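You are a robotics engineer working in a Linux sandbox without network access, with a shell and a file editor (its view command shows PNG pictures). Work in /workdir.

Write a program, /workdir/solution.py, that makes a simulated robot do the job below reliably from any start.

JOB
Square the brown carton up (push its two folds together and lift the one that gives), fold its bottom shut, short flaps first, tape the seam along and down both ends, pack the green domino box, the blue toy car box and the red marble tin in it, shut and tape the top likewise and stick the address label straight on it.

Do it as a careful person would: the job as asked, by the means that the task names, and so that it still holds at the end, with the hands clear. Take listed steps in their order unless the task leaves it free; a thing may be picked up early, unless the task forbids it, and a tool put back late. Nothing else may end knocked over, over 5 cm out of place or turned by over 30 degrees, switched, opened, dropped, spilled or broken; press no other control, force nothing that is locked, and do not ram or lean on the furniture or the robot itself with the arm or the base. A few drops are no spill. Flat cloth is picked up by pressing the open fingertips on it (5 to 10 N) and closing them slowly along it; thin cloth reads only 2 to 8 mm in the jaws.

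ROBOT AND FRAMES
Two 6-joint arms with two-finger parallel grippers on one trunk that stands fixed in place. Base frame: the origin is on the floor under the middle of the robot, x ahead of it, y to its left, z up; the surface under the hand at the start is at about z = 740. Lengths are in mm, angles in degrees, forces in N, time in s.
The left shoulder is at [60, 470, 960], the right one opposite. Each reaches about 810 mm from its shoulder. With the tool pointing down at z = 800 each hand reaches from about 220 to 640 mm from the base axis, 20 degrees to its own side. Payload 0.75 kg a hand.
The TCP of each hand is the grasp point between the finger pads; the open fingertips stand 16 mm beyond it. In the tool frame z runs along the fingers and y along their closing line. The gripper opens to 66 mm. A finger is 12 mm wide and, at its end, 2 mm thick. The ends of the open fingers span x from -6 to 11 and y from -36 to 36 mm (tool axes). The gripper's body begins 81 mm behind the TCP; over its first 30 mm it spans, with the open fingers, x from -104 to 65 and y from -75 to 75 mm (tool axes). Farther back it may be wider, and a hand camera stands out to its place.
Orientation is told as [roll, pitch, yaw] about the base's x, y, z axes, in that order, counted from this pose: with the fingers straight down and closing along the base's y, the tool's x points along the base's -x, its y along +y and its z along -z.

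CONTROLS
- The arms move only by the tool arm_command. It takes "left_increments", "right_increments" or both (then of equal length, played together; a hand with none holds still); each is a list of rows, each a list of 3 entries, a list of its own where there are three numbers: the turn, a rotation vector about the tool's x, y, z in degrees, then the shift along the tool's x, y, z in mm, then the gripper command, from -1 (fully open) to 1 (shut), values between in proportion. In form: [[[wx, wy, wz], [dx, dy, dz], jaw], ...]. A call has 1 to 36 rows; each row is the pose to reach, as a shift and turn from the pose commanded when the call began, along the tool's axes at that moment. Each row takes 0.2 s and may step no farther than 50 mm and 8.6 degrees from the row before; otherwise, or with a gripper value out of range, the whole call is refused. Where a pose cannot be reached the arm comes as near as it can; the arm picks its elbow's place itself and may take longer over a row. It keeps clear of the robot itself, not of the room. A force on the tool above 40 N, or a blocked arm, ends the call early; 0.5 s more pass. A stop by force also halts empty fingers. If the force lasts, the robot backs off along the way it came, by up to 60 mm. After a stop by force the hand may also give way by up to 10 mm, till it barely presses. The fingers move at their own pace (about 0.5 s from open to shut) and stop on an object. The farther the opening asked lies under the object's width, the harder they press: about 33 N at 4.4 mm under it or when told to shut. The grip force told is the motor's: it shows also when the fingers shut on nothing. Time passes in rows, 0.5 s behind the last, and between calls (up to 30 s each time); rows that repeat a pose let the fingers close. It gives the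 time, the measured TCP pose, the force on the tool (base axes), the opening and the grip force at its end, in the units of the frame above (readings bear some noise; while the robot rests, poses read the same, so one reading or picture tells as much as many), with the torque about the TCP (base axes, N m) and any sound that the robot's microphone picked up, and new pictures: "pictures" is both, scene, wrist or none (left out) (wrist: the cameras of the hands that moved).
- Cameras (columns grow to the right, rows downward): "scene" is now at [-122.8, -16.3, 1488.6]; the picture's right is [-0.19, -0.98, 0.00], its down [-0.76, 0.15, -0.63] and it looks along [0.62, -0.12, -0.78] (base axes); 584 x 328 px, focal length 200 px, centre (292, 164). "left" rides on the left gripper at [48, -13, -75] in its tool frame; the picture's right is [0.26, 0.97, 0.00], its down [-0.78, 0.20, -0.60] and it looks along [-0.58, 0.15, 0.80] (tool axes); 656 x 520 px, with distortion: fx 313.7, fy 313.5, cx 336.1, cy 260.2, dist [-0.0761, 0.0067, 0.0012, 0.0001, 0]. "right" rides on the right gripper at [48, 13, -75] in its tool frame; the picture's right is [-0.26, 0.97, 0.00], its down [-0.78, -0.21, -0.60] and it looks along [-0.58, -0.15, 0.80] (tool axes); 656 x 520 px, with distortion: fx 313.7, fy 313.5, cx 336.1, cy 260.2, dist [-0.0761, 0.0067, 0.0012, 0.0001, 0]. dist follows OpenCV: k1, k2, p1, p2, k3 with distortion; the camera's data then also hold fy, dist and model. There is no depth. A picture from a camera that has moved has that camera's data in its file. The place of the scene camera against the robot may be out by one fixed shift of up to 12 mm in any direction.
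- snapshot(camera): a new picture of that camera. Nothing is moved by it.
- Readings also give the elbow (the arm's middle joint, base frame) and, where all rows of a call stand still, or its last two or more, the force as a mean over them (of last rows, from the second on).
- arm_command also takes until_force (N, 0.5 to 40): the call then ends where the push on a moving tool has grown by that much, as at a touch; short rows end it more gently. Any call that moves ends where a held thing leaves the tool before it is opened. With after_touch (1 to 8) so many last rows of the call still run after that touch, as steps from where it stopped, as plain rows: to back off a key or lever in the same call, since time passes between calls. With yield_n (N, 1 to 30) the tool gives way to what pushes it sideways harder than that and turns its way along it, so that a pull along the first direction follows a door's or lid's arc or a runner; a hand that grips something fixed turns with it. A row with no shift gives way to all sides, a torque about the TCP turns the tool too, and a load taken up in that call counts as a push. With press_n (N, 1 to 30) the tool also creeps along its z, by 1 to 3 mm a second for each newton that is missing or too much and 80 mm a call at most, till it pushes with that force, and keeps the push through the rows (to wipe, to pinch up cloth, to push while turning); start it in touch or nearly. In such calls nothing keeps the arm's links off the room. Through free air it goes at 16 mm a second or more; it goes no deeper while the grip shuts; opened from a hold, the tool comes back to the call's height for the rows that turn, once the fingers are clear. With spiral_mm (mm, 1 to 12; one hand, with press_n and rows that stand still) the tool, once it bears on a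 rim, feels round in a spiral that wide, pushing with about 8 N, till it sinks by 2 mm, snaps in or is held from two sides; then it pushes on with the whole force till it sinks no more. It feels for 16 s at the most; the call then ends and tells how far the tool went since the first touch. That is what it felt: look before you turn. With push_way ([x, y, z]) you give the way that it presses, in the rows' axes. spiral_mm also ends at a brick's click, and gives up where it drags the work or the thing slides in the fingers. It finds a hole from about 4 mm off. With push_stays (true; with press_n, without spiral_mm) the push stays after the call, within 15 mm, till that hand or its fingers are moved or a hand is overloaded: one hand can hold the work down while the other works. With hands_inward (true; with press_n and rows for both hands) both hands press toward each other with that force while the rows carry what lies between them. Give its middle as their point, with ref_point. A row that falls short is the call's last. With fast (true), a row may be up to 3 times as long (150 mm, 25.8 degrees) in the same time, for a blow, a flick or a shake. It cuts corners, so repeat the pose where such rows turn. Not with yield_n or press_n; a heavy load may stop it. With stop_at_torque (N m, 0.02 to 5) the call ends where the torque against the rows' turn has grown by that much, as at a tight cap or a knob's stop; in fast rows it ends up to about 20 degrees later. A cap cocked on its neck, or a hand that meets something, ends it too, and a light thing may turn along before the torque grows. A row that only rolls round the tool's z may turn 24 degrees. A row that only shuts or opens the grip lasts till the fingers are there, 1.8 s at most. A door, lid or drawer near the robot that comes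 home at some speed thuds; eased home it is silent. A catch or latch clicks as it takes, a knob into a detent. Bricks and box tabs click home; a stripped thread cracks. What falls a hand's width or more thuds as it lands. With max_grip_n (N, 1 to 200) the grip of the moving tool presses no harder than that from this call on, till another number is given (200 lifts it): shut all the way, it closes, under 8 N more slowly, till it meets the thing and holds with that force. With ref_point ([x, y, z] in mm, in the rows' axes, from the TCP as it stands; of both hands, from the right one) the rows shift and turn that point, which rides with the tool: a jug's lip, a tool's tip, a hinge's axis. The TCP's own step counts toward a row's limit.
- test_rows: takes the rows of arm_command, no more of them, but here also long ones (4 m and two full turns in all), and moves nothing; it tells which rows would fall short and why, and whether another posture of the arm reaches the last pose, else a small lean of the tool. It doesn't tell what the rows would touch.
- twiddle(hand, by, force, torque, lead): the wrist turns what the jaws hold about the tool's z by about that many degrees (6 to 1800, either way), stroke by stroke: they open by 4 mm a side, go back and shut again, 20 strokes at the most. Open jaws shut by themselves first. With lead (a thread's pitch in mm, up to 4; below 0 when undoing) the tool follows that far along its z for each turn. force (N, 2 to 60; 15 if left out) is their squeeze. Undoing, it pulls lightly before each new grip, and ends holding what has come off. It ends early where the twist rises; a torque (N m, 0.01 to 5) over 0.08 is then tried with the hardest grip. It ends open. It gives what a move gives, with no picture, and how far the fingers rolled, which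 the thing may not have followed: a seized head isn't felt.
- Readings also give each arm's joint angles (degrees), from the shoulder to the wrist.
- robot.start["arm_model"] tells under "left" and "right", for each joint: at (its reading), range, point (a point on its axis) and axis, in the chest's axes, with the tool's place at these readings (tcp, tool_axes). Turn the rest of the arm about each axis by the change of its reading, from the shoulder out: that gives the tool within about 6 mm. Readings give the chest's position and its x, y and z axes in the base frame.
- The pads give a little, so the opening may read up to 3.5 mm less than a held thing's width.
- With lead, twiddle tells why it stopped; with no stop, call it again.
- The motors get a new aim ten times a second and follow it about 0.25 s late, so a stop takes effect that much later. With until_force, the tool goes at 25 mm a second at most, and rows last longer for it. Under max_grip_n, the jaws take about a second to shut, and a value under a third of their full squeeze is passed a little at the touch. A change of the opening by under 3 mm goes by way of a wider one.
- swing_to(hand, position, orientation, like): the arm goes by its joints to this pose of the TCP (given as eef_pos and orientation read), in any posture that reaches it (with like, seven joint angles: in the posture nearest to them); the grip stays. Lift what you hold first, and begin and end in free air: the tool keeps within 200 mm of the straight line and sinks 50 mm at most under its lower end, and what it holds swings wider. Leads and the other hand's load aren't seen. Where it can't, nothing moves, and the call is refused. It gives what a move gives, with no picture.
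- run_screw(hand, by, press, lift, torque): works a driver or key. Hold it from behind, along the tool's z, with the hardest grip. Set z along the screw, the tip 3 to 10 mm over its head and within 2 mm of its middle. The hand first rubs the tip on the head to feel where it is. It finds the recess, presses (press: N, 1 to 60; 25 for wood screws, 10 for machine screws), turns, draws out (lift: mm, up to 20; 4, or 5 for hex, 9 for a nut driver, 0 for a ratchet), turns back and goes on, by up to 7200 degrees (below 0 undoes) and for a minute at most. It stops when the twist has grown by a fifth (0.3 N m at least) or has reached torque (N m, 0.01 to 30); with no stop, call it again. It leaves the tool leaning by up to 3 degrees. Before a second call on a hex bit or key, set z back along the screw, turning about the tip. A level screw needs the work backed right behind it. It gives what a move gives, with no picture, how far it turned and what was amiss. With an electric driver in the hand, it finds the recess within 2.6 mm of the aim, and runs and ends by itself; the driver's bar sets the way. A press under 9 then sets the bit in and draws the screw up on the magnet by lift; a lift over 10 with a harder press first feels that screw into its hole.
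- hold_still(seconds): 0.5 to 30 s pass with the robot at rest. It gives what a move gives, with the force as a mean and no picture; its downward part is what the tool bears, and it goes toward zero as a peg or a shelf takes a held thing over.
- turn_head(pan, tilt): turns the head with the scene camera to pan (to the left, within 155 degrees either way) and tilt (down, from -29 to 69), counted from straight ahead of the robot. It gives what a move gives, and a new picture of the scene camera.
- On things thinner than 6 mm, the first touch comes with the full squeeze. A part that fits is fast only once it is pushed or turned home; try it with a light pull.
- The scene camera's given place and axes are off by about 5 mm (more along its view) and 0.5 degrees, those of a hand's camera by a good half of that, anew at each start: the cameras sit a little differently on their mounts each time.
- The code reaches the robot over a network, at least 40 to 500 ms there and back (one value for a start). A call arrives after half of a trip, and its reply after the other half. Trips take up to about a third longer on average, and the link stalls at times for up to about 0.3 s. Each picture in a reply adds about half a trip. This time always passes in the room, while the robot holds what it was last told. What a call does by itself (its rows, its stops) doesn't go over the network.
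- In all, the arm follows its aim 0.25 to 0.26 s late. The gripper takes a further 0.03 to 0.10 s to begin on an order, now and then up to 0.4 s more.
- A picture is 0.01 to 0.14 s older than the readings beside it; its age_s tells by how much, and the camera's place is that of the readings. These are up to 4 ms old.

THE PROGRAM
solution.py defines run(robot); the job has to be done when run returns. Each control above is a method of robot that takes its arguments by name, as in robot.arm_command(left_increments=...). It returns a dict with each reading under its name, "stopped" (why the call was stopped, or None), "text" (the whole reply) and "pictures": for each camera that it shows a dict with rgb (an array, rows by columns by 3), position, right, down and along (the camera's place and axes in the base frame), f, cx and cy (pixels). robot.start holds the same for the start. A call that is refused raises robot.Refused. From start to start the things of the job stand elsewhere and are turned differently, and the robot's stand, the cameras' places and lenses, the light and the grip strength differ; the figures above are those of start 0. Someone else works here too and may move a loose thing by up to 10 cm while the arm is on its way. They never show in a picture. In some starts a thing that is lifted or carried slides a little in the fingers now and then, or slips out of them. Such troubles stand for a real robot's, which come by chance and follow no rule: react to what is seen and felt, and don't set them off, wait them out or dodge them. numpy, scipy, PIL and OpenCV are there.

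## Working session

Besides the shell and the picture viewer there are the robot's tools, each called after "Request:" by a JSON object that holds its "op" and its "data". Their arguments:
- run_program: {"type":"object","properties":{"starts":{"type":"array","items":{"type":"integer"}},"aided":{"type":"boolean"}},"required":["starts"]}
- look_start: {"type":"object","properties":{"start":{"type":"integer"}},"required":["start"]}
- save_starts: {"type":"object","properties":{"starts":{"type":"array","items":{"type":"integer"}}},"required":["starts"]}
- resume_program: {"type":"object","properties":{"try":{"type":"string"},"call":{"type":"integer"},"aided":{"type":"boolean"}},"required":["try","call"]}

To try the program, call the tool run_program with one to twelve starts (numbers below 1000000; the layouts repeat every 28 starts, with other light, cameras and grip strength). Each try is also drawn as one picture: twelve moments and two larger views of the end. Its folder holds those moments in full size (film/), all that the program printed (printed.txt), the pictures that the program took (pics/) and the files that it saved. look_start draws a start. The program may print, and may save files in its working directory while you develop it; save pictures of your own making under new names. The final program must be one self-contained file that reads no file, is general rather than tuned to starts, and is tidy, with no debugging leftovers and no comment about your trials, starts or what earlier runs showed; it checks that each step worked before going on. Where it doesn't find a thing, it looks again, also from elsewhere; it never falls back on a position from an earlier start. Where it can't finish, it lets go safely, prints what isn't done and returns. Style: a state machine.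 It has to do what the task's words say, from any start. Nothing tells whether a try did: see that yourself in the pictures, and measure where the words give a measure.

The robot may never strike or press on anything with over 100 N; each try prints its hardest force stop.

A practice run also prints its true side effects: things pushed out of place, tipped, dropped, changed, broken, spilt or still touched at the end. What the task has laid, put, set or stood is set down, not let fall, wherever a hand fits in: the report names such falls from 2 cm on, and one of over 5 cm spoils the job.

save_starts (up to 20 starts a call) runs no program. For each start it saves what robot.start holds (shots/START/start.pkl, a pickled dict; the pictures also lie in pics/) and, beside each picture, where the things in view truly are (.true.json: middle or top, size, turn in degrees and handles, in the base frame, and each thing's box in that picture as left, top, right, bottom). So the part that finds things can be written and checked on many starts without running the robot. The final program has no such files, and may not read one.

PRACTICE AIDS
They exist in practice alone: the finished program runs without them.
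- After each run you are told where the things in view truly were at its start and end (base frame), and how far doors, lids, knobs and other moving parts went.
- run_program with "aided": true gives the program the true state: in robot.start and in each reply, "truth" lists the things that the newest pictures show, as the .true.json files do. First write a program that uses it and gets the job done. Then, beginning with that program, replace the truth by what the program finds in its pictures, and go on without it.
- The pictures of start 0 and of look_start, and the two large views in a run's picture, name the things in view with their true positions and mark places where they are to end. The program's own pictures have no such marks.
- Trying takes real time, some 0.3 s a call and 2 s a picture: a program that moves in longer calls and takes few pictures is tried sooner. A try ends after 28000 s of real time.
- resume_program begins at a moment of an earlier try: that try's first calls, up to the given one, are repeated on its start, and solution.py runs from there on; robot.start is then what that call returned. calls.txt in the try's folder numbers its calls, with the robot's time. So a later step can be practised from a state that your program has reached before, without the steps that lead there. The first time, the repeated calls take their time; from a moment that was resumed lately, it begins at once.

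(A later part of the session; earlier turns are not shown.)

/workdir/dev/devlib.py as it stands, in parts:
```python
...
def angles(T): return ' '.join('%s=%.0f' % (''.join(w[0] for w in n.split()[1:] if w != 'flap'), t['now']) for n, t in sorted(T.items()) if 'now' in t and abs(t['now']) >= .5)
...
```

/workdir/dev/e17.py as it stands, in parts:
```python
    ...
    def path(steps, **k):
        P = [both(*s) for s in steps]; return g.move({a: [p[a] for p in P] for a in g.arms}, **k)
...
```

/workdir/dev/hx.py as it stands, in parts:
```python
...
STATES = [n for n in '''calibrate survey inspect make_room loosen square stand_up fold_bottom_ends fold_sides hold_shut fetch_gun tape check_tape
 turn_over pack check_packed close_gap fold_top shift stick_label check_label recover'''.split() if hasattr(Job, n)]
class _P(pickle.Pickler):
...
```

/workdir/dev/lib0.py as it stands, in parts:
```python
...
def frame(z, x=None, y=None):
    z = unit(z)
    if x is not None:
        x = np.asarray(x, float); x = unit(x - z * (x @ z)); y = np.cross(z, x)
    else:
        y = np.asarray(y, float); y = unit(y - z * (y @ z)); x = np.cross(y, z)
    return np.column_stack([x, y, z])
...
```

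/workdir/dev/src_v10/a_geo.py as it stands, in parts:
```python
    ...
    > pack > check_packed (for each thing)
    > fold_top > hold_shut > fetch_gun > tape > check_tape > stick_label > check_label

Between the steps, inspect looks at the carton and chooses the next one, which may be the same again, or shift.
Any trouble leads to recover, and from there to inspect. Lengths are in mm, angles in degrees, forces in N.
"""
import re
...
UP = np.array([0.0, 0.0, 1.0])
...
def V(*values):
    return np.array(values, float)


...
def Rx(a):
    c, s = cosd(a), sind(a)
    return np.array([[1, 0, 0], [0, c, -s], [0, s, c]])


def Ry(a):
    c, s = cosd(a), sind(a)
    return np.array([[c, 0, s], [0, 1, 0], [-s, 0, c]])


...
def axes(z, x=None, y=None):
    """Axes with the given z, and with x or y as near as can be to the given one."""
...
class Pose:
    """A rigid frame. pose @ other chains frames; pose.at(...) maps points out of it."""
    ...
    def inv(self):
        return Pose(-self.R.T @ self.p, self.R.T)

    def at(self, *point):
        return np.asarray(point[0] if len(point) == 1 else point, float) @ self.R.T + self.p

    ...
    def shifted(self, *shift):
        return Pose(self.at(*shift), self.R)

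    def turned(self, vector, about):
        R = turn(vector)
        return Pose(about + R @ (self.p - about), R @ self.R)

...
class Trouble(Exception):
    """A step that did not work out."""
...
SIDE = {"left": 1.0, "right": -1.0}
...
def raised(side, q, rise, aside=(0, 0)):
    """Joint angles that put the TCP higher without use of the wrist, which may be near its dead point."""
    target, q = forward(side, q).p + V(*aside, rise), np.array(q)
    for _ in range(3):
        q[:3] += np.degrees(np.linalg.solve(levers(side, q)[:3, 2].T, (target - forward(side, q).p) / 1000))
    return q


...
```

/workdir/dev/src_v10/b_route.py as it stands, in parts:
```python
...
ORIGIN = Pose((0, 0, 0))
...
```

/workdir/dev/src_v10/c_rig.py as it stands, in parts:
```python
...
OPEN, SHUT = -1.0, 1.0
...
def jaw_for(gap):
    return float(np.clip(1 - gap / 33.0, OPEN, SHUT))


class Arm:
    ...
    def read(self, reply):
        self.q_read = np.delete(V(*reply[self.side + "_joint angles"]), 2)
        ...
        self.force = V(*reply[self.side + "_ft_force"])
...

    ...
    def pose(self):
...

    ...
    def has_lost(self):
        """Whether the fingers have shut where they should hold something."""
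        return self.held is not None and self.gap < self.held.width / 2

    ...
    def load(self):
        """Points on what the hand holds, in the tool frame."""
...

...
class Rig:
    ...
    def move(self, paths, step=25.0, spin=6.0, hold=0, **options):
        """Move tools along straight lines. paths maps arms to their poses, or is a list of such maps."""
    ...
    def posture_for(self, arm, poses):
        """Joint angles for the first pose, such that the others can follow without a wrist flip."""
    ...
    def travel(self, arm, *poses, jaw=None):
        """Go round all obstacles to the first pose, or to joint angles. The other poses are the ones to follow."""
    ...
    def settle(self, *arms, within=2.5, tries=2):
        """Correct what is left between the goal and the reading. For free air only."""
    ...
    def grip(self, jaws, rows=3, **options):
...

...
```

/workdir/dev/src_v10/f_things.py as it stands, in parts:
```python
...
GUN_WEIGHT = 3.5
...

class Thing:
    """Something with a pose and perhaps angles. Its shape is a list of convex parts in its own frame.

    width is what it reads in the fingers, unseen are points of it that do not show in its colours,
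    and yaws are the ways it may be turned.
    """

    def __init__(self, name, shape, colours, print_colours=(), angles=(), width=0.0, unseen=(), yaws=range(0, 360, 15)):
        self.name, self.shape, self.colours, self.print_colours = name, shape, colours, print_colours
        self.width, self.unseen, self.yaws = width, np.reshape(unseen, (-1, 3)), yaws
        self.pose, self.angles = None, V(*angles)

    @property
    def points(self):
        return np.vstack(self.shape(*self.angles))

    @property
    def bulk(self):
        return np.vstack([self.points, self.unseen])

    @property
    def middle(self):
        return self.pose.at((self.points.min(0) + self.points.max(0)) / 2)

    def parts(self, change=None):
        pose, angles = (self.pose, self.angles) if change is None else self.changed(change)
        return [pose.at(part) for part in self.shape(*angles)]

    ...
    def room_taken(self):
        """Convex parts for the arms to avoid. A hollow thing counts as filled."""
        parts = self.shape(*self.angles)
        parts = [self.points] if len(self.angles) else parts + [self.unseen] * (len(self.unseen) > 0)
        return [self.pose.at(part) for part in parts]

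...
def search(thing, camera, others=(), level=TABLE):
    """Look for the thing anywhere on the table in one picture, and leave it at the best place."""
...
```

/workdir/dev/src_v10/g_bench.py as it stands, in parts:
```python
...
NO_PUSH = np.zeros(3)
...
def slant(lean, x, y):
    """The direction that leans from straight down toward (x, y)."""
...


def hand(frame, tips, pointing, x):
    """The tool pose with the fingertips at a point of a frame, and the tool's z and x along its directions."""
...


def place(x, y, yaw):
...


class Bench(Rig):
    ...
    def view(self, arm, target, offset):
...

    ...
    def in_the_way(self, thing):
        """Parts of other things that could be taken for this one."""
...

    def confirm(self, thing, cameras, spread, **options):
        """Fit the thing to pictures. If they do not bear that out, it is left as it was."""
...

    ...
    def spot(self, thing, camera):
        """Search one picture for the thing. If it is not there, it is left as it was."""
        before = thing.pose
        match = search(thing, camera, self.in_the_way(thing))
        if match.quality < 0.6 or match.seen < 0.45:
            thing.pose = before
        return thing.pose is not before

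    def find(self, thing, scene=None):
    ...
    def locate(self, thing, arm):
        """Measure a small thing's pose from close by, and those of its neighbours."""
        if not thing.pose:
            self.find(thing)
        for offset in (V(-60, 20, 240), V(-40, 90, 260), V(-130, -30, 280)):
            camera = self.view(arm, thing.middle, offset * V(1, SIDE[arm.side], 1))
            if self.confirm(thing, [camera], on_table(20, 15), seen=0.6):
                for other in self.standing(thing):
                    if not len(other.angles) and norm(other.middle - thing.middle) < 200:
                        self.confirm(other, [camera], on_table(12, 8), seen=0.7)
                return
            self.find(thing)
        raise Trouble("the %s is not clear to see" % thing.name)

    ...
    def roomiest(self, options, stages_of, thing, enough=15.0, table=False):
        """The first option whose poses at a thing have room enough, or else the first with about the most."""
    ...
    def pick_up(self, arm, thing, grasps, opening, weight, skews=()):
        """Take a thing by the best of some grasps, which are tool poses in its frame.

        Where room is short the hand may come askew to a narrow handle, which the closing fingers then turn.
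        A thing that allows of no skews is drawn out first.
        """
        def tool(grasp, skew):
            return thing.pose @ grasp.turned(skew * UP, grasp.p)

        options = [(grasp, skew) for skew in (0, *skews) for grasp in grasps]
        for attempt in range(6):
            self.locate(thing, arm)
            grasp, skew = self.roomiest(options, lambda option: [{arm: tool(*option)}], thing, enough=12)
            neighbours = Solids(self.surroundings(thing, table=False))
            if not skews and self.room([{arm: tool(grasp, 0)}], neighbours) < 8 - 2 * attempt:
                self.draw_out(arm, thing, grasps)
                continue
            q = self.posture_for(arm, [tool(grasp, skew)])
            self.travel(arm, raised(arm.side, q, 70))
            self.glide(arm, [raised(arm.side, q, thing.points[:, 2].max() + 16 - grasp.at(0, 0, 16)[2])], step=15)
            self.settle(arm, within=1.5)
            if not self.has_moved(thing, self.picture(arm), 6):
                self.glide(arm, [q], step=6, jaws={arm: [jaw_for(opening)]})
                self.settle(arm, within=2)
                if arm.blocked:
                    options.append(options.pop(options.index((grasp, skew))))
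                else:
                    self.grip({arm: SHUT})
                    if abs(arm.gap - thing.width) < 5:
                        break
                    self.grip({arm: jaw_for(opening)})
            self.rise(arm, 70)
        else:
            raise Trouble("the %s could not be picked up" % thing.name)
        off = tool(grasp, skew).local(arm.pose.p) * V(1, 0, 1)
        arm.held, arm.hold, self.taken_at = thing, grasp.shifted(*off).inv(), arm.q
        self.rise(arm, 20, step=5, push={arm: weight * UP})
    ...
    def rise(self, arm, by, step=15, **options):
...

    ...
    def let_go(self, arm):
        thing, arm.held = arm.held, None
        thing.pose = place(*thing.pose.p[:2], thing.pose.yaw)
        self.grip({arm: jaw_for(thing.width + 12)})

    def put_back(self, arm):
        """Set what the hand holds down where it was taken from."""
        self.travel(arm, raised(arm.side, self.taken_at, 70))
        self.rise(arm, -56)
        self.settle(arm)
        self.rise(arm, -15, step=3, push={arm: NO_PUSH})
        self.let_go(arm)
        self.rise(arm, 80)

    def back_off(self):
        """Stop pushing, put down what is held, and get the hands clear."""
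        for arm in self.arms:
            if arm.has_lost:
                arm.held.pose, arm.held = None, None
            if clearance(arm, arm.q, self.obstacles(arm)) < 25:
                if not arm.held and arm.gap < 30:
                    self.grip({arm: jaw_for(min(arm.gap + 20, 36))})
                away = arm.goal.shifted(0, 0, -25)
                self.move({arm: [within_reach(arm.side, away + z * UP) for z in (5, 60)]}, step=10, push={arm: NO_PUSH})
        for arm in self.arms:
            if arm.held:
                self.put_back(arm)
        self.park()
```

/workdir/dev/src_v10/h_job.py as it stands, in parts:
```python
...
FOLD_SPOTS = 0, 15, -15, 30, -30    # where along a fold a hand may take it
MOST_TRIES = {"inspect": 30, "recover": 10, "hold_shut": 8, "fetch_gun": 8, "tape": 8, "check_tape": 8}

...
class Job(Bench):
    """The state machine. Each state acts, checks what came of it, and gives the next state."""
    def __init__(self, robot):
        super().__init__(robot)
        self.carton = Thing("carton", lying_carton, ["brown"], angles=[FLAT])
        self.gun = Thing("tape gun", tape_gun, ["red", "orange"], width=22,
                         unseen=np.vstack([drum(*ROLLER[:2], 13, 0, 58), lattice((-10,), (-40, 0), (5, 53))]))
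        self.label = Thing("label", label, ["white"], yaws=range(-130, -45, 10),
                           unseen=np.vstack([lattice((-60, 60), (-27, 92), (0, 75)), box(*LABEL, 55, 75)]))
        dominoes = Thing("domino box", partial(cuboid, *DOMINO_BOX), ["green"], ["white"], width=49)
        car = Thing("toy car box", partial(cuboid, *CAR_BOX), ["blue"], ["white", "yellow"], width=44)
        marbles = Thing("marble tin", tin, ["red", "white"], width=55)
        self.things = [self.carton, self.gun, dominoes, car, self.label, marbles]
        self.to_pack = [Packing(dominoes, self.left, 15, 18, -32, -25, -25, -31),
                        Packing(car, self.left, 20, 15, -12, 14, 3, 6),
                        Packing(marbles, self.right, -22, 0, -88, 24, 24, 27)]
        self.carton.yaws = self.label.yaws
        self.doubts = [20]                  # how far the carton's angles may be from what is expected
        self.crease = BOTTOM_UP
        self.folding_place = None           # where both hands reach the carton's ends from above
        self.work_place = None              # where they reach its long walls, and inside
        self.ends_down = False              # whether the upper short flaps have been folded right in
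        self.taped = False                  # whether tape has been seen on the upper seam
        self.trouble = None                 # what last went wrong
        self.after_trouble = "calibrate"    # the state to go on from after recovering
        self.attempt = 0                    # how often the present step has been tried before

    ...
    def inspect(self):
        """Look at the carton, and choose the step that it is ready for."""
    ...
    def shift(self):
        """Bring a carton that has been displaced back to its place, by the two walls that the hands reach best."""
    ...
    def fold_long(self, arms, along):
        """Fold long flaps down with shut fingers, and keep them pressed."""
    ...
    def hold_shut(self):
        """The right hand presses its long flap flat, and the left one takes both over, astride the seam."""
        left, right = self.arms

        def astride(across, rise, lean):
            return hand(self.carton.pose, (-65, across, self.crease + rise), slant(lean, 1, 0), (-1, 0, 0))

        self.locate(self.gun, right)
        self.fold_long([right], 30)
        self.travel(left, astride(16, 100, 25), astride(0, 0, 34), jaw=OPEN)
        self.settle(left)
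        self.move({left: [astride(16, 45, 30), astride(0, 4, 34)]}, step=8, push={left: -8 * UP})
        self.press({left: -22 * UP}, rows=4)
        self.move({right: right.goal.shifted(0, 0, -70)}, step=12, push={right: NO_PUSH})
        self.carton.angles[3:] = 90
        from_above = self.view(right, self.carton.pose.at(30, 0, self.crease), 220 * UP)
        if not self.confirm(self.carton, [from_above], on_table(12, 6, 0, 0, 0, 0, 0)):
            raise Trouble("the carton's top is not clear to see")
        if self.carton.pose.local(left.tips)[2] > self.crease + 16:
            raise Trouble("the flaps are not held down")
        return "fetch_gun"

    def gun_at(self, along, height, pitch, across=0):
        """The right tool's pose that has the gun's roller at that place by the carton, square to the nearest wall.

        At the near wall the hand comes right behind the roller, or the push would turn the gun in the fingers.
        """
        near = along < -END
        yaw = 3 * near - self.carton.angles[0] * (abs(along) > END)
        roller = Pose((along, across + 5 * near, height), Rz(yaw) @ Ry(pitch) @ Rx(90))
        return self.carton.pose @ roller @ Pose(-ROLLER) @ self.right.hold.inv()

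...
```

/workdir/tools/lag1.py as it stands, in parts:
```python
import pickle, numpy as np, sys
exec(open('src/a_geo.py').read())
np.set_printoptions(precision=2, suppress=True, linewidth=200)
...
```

View /workdir/view/a.png

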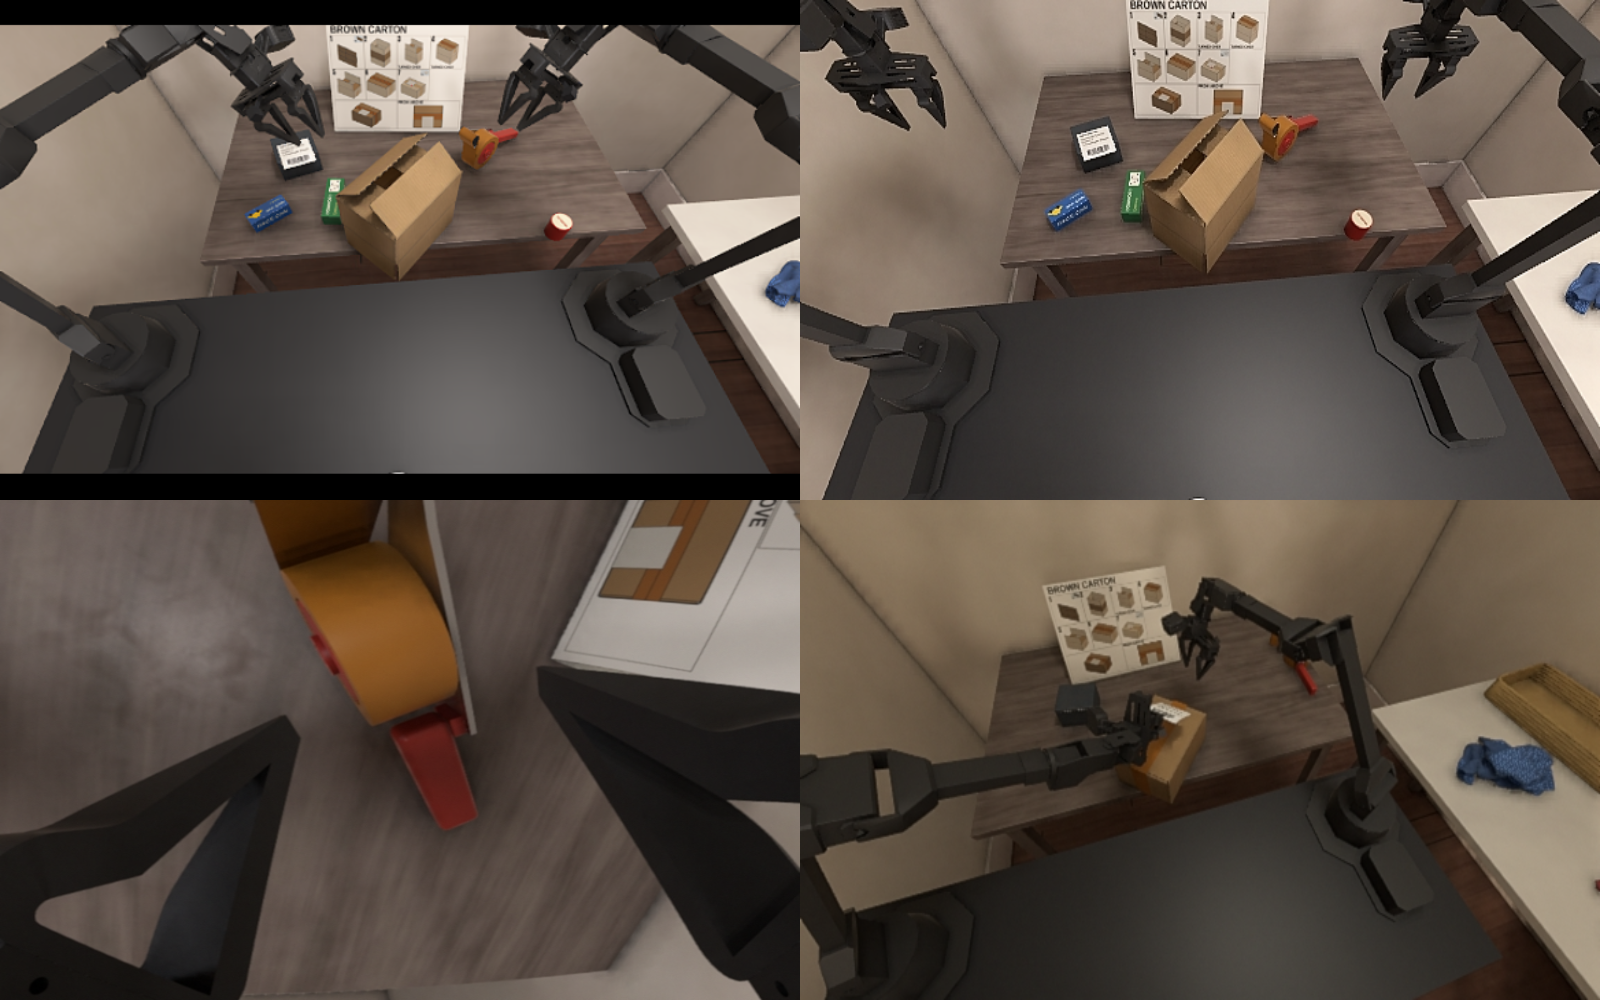

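```bash
cd /workdir && python3 - <<'E'
import pickle,glob,numpy as np
np.set_printoptions(precision=0,suppress=True,linewidth=200)
for f in sorted(glob.glob('runs/09[03]_start*/dev.pk')+glob.glob('runs/08[5-9]_start*/dev.pk'))[:20]:
    D=pickle.load(open(f,'rb')); T=D['trace']
    g=next((t['things']['tape gun'] for t in T if 'tape gun' in t['things']),None)
    gaps={}
    for t in T:
        for s,a in t['arms'].items():
            if a['held']: gaps.setdefault(a['held'],a['gap'])
    if g: print(f.split('/')[1], g[0][:2], round(np.degrees(np.arctan2(g[1][1,0],g[1][0,0]))), gaps)
E
ls shots | head -40 | tr '\n' ' '; python3 - <<'E'
import json,glob
for s in range(28):
    f=glob.glob('/workdir/shots/%d/pics/*scene*.true.json'%s)
    if not f: continue
    T=json.load(open(f[0])); T=T if isinstance(T,list) else T.get('things',T)
    o=[]
    for t in T:
        if t['name'] in('red tape gun','red marble tin'): o.append('%s %s %s'%(t['name'][4:8],[round(x) for x in t['centre'][:2]],round(t['yaw'])))
    print(s,*o,end=' | ')
E
```

```text
085_start10 [ 633. -414.] 15 {}
085_start25 [ 565. -461.] 12 {}
085_start7 [ 524. -445.] -10 {}
086_start24 [ 508. -515.] -8 {'tape gun': 22.0, 'domino box': 49.3, 'toy car box': 43.4, 'marble tin': 54.2, 'label': 0.1}
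086_start29 [ 572. -456.] 11 {'tape gun': 21.7, 'domino box': 49.2, 'toy car box': 43.7, 'marble tin': 54.6, 'label': 0.1}
086_start32 [ 573. -466.] 10 {'tape gun': 21.8, 'domino box': 49.4, 'toy car box': 43.1, 'marble tin': 54.1, 'label': 0.0}
086_start33 [ 499. -464.] -4 {'tape gun': 21.9, 'domino box': 49.2, 'toy car box': 43.2, 'marble tin': 54.3, 'label': 0.2}
086_start34 [ 570. -465.] 10 {'tape gun': 21.6, 'domino box': 49.6, 'toy car box': 43.4, 'marble tin': 54.3, 'label': 0.0}
086_start36 [ 417. -517.] 10 {'tape gun': 21.9, 'domino box': 49.4, 'toy car box': 43.1, 'marble tin': 54.2, 'label': 0.2}
086_start44 [ 571. -463.] 10 {'tape gun': 22.3, 'domino box': 49.8, 'toy car box': 43.2, 'marble tin': 54.5, 'label': 0.0}
086_start45 [ 510. -467.] 10 {'tape gun': 22.2, 'domino box': 49.7, 'toy car box': 43.4, 'marble tin': 54.6, 'label': 0.0}
086_start46 [ 565. -464.] 10 {'tape gun': 21.9, 'domino box': 49.7, 'toy car box': 43.1, 'marble tin': 54.6, 'label': 0.0}
086_start49 [ 569. -462.] 10 {'tape gun': 22.2, 'domino box': 49.8, 'toy car box': 43.6, 'marble tin': 54.8, 'label': 0.2}
086_start51 [ 521. -464.] 10 {'tape gun': 22.0, 'domino box': 49.6, 'toy car box': 43.0, 'marble tin': 54.2, 'label': 0.0}
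086_start54 [ 562. -464.] 10 {'tape gun': 21.8, 'domino box': 49.5, 'toy car box': 43.3, 'marble tin': 54.4, 'label': 0.0}
087_start56 [ 547. -460.] -8 {'tape gun': 22.2, 'domino box': 49.5, 'toy car box': 43.4, 'marble tin': 54.7, 'label': 0.0}
087_start58 [ 579. -450.] 23 {'tape gun': 21.5, 'domino box': 49.6, 'toy car box': 42.9, 'marble tin': 54.4, 'label': 0.0}
087_start59 [ 619. -417.] 17 {'tape gun': 22.0, 'domino box': 49.5, 'toy car box': 43.6, 'marble tin': 54.6, 'label': 0.0}
087_start63 [ 521. -447.] -10 {'tape gun': 21.6, 'domino box': 49.5, 'toy car box': 43.3, 'marble tin': 54.2, 'label': 0.0}
087_start65 [ 523. -460.] 10 {'tape gun': 22.1, 'domino box': 49.6, 'toy car box': 43.0, 'marble tin': 54.4, 'label': 0.0}
0 1 10 11 12 13 14 15 16 17 18 19 2 20 21 22 23 24 25 26 27 3 4 5 6 7 8 9 0 marb [321, -396] -101 tape [549, -453] -7 | 1 marb [410, -420] -90 | 2 marb [330, -479] 57 | 3 marb [402, -407] -79 | 4 marb [410, -420] -90 | 5 marb [280, -436] 13 | 6 marb [410, -420] -90 | 7 marb [294, -446] -81 tape [521, -446] -10 | 8 marb [260, -470] -90 tape [419, -516] 10 | 9 marb [360, -420] -90 | 10 marb [406, -409] -88 | 11 marb [336, -406] -92 | 12 marb [387, -405] -72 | 13 marb [368, -395] -118 | 14 marb [332, -470] 20 | 15 marb [410, -420] -90 | 16 marb [356, -436] 28 | 17 marb [307, -471] 158 | 18 marb [410, -420] -90 | 19 marb [385, -421] -101 tape [574, -437] 27 | 20 marb [360, -420] -90 | 21 marb [410, -420] -90 | 22 marb [311, -384] -68 | 23 marb [360, -420] -90 | 24 marb [249, -373] -83 tape [509, -516] -8 | 25 marb [410, -420] -90 | 26 marb [410, -420] -90 | 27 marb [353, -465] -23 | 
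```

```bash
cd /workdir && python3 - <<'E'
import re
def sub(f,a,b,n=1):
    s=open('src/'+f).read(); assert s.count(a)>=1,(f,a); assert n!=1 or s.count(a)==1,(f,a,s.count(a)); open('src/'+f,'w').write(s.replace(a,b))
sub('a_geo.py','''    > fold_top > hold_shut > fetch_gun > tape > check_tape > stick_label > check_label

Between the steps, inspect looks at the carton and chooses the next one, which may be the same again, or shift.
Any trouble leads to recover, and from there to inspect. Lengths are in mm, angles in degrees, forces in N.
''','''    > close_gap > fold_top > hold_shut > fetch_gun > tape > check_tape > stick_label > check_label

Between the steps, inspect looks at the carton and chooses the next one, which may be the same again, or shift.
Any trouble leads to recover, and from there to inspect; a tape gun that has fallen on a wrong side, to right_gun.
Lengths are in mm, angles in degrees, forces in N.
''')
sub('f_things.py','''class Thing:
    """Something with a pose and perhaps angles. Its shape is a list of convex parts in its own frame.

    width is what it reads in the fingers, unseen are points of it that do not show in its colours,
    and yaws are the ways it may be turned.
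    """

    def __init__(self, name, shape, colours, print_colours=(), angles=(), width=0.0, unseen=(), yaws=range(0, 360, 15)):
        self.name, self.shape, self.colours, self.print_colours = name, shape, colours, print_colours
        self.width, self.unseen, self.yaws = width, np.reshape(unseen, (-1, 3)), yaws
        self.pose, self.angles = None, V(*angles)

    @property
    def points(self):
        return np.vstack(self.shape(*self.angles))

    @property
    def bulk(self):
        return np.vstack([self.points, self.unseen])
''','''# A way for a thing to lie: what it then reads in the fingers, its roll about its length, and the pose of its shape.
Lie = namedtuple("Lie", "width roll frame", defaults=(0, 0, ORIGIN))
GUN_LIES = (Lie(22), Lie(30, -90, Pose((0, -29, 49), Ry(-20) @ Rx(-90))),
            Lie(30, 90, Pose((0, 29, 45), Ry(-7) @ Rx(90))), Lie(22, -180, Pose((0, 0, 58), Rx(180))))
DOMINO_LIES = Lie(49), Lie(35, 90, Pose((0, 18, 25), Rx(90)))


class Thing:
    """Something with a pose and perhaps angles. Its shape is a list of convex parts in its own frame.

    It keeps the first of its lies till it has fallen. unseen are points of it that do not show in its colours,
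    and yaws are the ways it may be turned.
    """

    def __init__(self, name, shape, colours, print_colours=(), angles=(), lies=(Lie(),), unseen=(),
                 yaws=range(0, 360, 15)):
        self.name, self.shape, self.colours, self.print_colours = name, shape, colours, print_colours
        self.lies, self.unseen, self.yaws = lies, np.reshape(unseen, (-1, 3)), yaws
        self.pose, self.angles, self.lie, self.has_fallen = None, V(*angles), lies[0], False

    @property
    def points(self):
        return self.lie.frame.at(np.vstack(self.shape(*self.angles)))

    @property
    def bulk(self):
        return np.vstack([self.points, self.lie.frame.at(self.unseen)])
''')
sub('f_things.py','''        return [pose.at(part) for part in self.shape(*angles)]''','''        return [(pose @ self.lie.frame).at(part) for part in self.shape(*angles)]''')
sub('f_things.py','''        return [self.pose.at(part) for part in parts]''','''        return [(self.pose @ self.lie.frame).at(part) for part in parts]''')
sub('c_rig.py','self.held.width / 2','self.held.lie.width / 2')
sub('g_bench.py','''        before = thing.pose
        match = search(thing, camera, self.in_the_way(thing))
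        if match.quality < 0.6 or match.seen < 0.45:
            thing.pose = before
        return thing.pose is not before
''','''        before, results = thing.pose, [(0.6, thing.pose, thing.lie)]
        for lie in thing.lies if thing.has_fallen else thing.lies[:1]:
            thing.lie = lie
            match = search(thing, camera, self.in_the_way(thing))
            results.append((match.quality * (match.seen >= 0.45), thing.pose, lie))
        _, thing.pose, thing.lie = max(results, key=lambda result: result[0])
        return thing.pose is not before
''')
sub('g_bench.py','''            camera = self.view(arm, thing.middle, offset * V(1, SIDE[arm.side], 1))
            if self.confirm(''','''            camera = self.view(arm, thing.middle, offset * V(1, SIDE[arm.side], 1))
            if thing.has_fallen and thing.lies[1:]:
                self.spot(thing, camera)
            if self.confirm(''')
sub('g_bench.py','''        options = [(grasp, skew) for skew in (0, *skews) for grasp in grasps]
        for attempt in range(6):
            self.locate(thing, arm)
''','''        options, lie = [(grasp, skew) for skew in (0, *skews) for grasp in grasps], thing.lie
        for attempt in range(6):
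            self.locate(thing, arm)
            if thing.lie is not lie:
                raise Trouble("the %s lies on another side" % thing.name)
''')
sub('g_bench.py','abs(arm.gap - thing.width) < 5','abs(arm.gap - lie.width) < 5')
sub('g_bench.py','jaw_for(thing.width + 12)','jaw_for(arm.gap + 12)')
sub('g_bench.py','arm.held.pose, arm.held = None, None','arm.held.pose, arm.held.has_fallen, arm.held = None, True, None')
sub('h_job.py','["red", "orange"], width=22,','["red", "orange"], lies=GUN_LIES,')
sub('h_job.py','["white"], width=49)','["white"], lies=DOMINO_LIES)')
sub('h_job.py','width=44)','lies=[Lie(41)])')
sub('h_job.py','width=55)','lies=[Lie(55)])')
sub('h_job.py','''        self.locate(self.gun, right)
        self.fold_long([right], 30)
''','''        self.locate(self.gun, right)
        if self.gun.lie.roll:
            return "right_gun"
        self.fold_long([right], 30)
''')
sub('h_job.py','''    def gun_at(self, along''','''    def right_gun(self):
        """Let the gun down on a free spot, rolled so far that it settles a quarter turn nearer its proper side."""
        right, gun = self.right, self.gun
        roll = {-180: 80, -90: 55, 90: -55}[gun.lie.roll]
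        handle = Pose(gun.lie.frame.at(-42, -17, 29), axes(np.cross(gun.lie.frame.R[:, 0], (0, 1, 0)), y=V(0, 1, 0)))
        grasps = [hand(handle, (0, 0, -16), slant(lean, 1, 0), (way, 0, 0)) for lean in (10, 25) for way in (1, -1)]
        self.pick_up(right, gun, grasps, 56, GUN_WEIGHT, (6, -6, 12, -12))
        tool = Pose((0, 0, 0), Rx(roll)) @ right.hold.inv()
        tool -= tool.at(right.load)[:, 2].min() * UP
        spots = [place(*spot) @ tool for spot in product((540, 500, 580), (-400, -350, -450), (0, -20, 20, -40))]
        down = self.roomiest(spots, lambda down: [{right: down}], gun, enough=35)
        self.taken_at = self.posture_for(right, [down])
        self.put_back(right)
        gun.pose = None
        return "inspect"

    def gun_at(self, along''')
E
grep -n "width" src/*.py | grep -v "def box\|cuboid\|lattice"; sed -i 's/fold_top shift stick_label/fold_top shift right_gun stick_label/' dev/hx.py; cat dev/x45.py; cat tools/dry.py | head -60
```

```text
src/c_rig.py:67:        return self.held is not None and self.gap < self.held.lie.width / 2
src/f_things.py:25:    return [box(length, width, 0, height)]
src/f_things.py:69:Lie = namedtuple("Lie", "width roll frame", defaults=(0, 0, ORIGIN))
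src/g_bench.py:180:                    if abs(arm.gap - lie.width) < 5:

RECOVERS = 0
_tape = Job.tape
def tape(self):
    if DEV.get('again'): return _tape(self)
    DEV['again'] = 1; self.put_back(self.right); return 'fetch_gun'
Job.tape = tape
def patch(job):
    new = Job(job.robot); job.gun.shape, job.gun.unseen = new.gun.shape, new.gun.unseen
_ct = Job.check_tape
def check_tape(self):
    r = _ct(self)
    if not DEV.get('twice'): DEV['twice'] = 1; self.taped = False; return 'hold_shut'
    raise Stop()
Job.check_tape = check_tape
"""kinematic dry run on the saved layouts: dry.py [starts] """
import warnings; warnings.simplefilter('ignore')
import os; os.environ['OMP_NUM_THREADS']=os.environ['OPENBLAS_NUM_THREADS']='1'
import glob, sys, json, pickle, traceback
for _f in ['']: exec(compile(''.join(open(f).read() for f in sorted(glob.glob('/workdir/src/[a-y]_*.py'))), 'all', 'exec'))
np.set_printoptions(precision=0, suppress=True, linewidth=200)
def truth0(s):
    T={}
    for c in ['left','right','scene']:
        for t in json.load(open(f'/workdir/shots/{s}/pics/000_{c}.true.json'))['things']: T[t['name']]=t
    return T
NAMES={'carton':'brown carton','tape gun':'red tape gun','label':'address label','domino box':'green domino box','toy car box':'blue toy car box','marble tin':'red marble tin'}
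class Fake:
    Refused = RuntimeError
    def __init__(s, n):
        s.start = pickle.load(open(f'/workdir/shots/{n}/start.pkl','rb')); s.calls=0; s.rows=0; s.pics=0
        s.q = {h: np.delete(V(*s.start[h+'_joint angles']),2) for h in SIDE}; s.gap={h:66. for h in SIDE}
    def reply(s):
        r = dict(stopped=None, text="heard: rip, snap"); s.calls+=1
        for h in SIDE:
            P = forward(h, s.q[h])
            r.update({h + '_joint angles': np.insert(s.q[h], 2, 0), h + '_eef_pos': P.p, h + '_orientation': to_rpy(P.R), h + '_ft_force': [0, 0, 10], h + '_finger_gap': s.gap[h]})
        return r
    def __getattr__(s, n): return lambda **k: s.reply()
class Cam:
    def share(s,*a,**k): return 1.0,1.0
    def warmth(s,p): return 1.0*(len(p)<10)
CACHE={}; EDGES=json.load(open('/workdir/tools/edges.json')); table_edge=lambda c:EDGES[str(CUR['s'])]
STAT={}; CUR={}; EXTRA=json.load(open('/workdir/tools/extra.json'))
def stack():
    f=sys._getframe(2); out=[]
    while f:
        out.append(f); f=f.f_back
        if f and f.f_code.co_name=='work': return out[::-1]
    return []
def note(job, arm, qs):
    st=stack(); name=st[0].f_code.co_name+('' if job.crease==BOTTOM_UP else '^')+(str(len(job.to_pack)) if st[0].f_code.co_name=='pack' else '')
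    busy=[f.f_locals.get('thing') for f in st]+([job.label] if 'label' in name else [])+([job.gun] if name.startswith('tape') and any(f.f_code.co_name=='put_back' for f in st) else [])
    travel=any(f.f_code.co_name=='travel' for f in st)
    for q in qs:
        e,w,tool=links(arm.side,q); P=tool.at(np.vstack([hand_points(arm.gap),arm.load])); F=np.linspace(e,w,6)
        def cl(parts):
            key=b''.join(p.tobytes() for p in parts)
            if key not in CACHE: CACHE[key]=Solids(parts)
            return min(CACHE[key].distance(P).min(),CACHE[key].distance(F).min()-40)
        o=job.other(arm); O=links(o.side,o.q_goal)[2].at(np.vstack([hand_points(o.gap),o.load]))
        vals={'res':35*arm.reserve(q) if name[:4]!='tape' or travel else 35*(arm.reserve(q)+(arm.push[2]-3.5*bool(arm.held))*norm((tool.at(arm.hold.p if arm.held else 0*UP)-SHOULDER[arm.side])[:2])/1000*bool(arm.held)),'q5':abs(q[4]) if not travel else 99,'slack':slack(q),'stand':cl([STAND]),'card':cl(job.fences[-1:] or [STAND]),'arms':np.linalg.norm(P[:,None]-O,axis=2).min()}
        if P[:,2].min()<850:
          for t in job.standing(job.carton,*busy): vals[t.name]=cl(t.room_taken())
        for k,v in vals.items():
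            key=(name,arm.side[0],k)
            if v<STAT.get(key,(1e9,))[0]: STAT[key]=(v,CUR['id'],st[0].f_lineno)
            if v<LIM.get(k,6): CUR.setdefault('bad',{}).setdefault(key,set()).add(CUR['s'])
LIM={'q5':8,'slack':1,'stand':8,'arms':15,'res':5}
_send=Rig.send; _swing=Rig.swing
def send(self, rows, options):
    for arm,r in rows.items():
        self.robot.q[arm.side]=r[-1].q; g=33*(1-r[-1].jaw)
        t=[f.f_locals.get('thing') for f in stack() if f.f_code.co_name=='pick_up']
        self.robot.gap[arm.side]=max(g,arm.held.width if arm.held else t[0].width if t else 0)
```

```bash
cd /workdir && cat > tools/sub.py <<'E'
def sub(f,a,b,n=1):
    p='/workdir/src/'+f; s=open(p).read(); assert s.count(a)==n,(f,a,s.count(a)); open(p,'w').write(s.replace(a,b))
E
python3 - <<'E'
import sys; sys.path.insert(0,'/workdir/tools')
from sub import sub
sub('g_bench.py','''    def put_back(self, arm):
        """Set what the hand holds down where it was taken from."""
        self.travel(arm, raised(arm.side, self.taken_at, 70))
        self.rise(arm, -56)
        self.settle(arm)
        self.rise(arm, -15, step=3, push={arm: NO_PUSH})
        self.let_go(arm)
        self.rise(arm, 80)
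''','''    def set_down(self, arm, q):
        self.travel(arm, raised(arm.side, q, 70))
        self.rise(arm, -56)
        self.settle(arm)
        self.rise(arm, -15, step=3, push={arm: NO_PUSH})
        self.let_go(arm)

    def put_back(self, arm):
        self.set_down(arm, self.taken_at)
        self.rise(arm, 80)
''')
sub('h_job.py','''        self.taken_at = self.posture_for(right, [down])
        self.put_back(right)
''','''        self.set_down(right, self.posture_for(right, [down]))
        self.grip({right: OPEN})
        self.move({right: down.shifted(0, 0, -45)}, step=6)
        self.rise(right, 120)
''')
sub('h_job.py','''        roll = {-180: 80, -90: 55, 90: -55}[gun.lie.roll]
''','')
sub('h_job.py','Rx(roll)) @ right.hold','Rx(RIGHTING_ROLLS[gun.lie.roll])) @ right.hold')
sub('h_job.py','''MOST_TRIES =''','''RIGHTING_ROLLS = {-180: 80, -90: 55, 90: -48}   # how far the hand rolls a fallen tape gun, by the roll that it lies at
MOST_TRIES =''')
E
sed -i 's/arm.held.width/arm.held.lie.width/; s/t\[0\].width/t[0].lie.width/' tools/dry.py
cat > dev/x46.py <<'E'

RECOVERS = 2
_hs = Job.hold_shut
_search = search
def search(thing, camera, *a, **k):
    m = _search(thing, camera, *a, **k)
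    if thing.has_fallen:
        DEV.setdefault('sr', []).append('%d q%.2f s%.2f' % (thing.lie.roll, *m))
        if thing.lie is thing.lies[-1]: log('   search', PICS[camera.n]['name'], *DEV.pop('sr'), sep=' | ')
    return m
def gun_truth():
    t = SEEN.get('red tape gun'); return np.round(t['centre']), t['yaw'], t['tilt']
def tip(self, roll):
    keep = dict(RIGHTING_ROLLS); self.locate(self.gun, self.right); log('TIP from', self.gun.lie.roll, 'by', roll, *gun_truth())
    RIGHTING_ROLLS[self.gun.lie.roll] = roll
    try: self.right_gun()
    finally: RIGHTING_ROLLS.update(keep); self.gun.has_fallen = True
def hold_shut(self):
    if not DEV.get('tipped'):
        DEV['tipped'] = 1; tip(self, -80); tip(self, -55)
    r = _hs(self); log('LIE', self.gun.lie.roll, *gun_truth()); return r
Job.hold_shut = hold_shut
E
tools/mk stop=tape x=x46.py
```

```text
built 13:51:19
```

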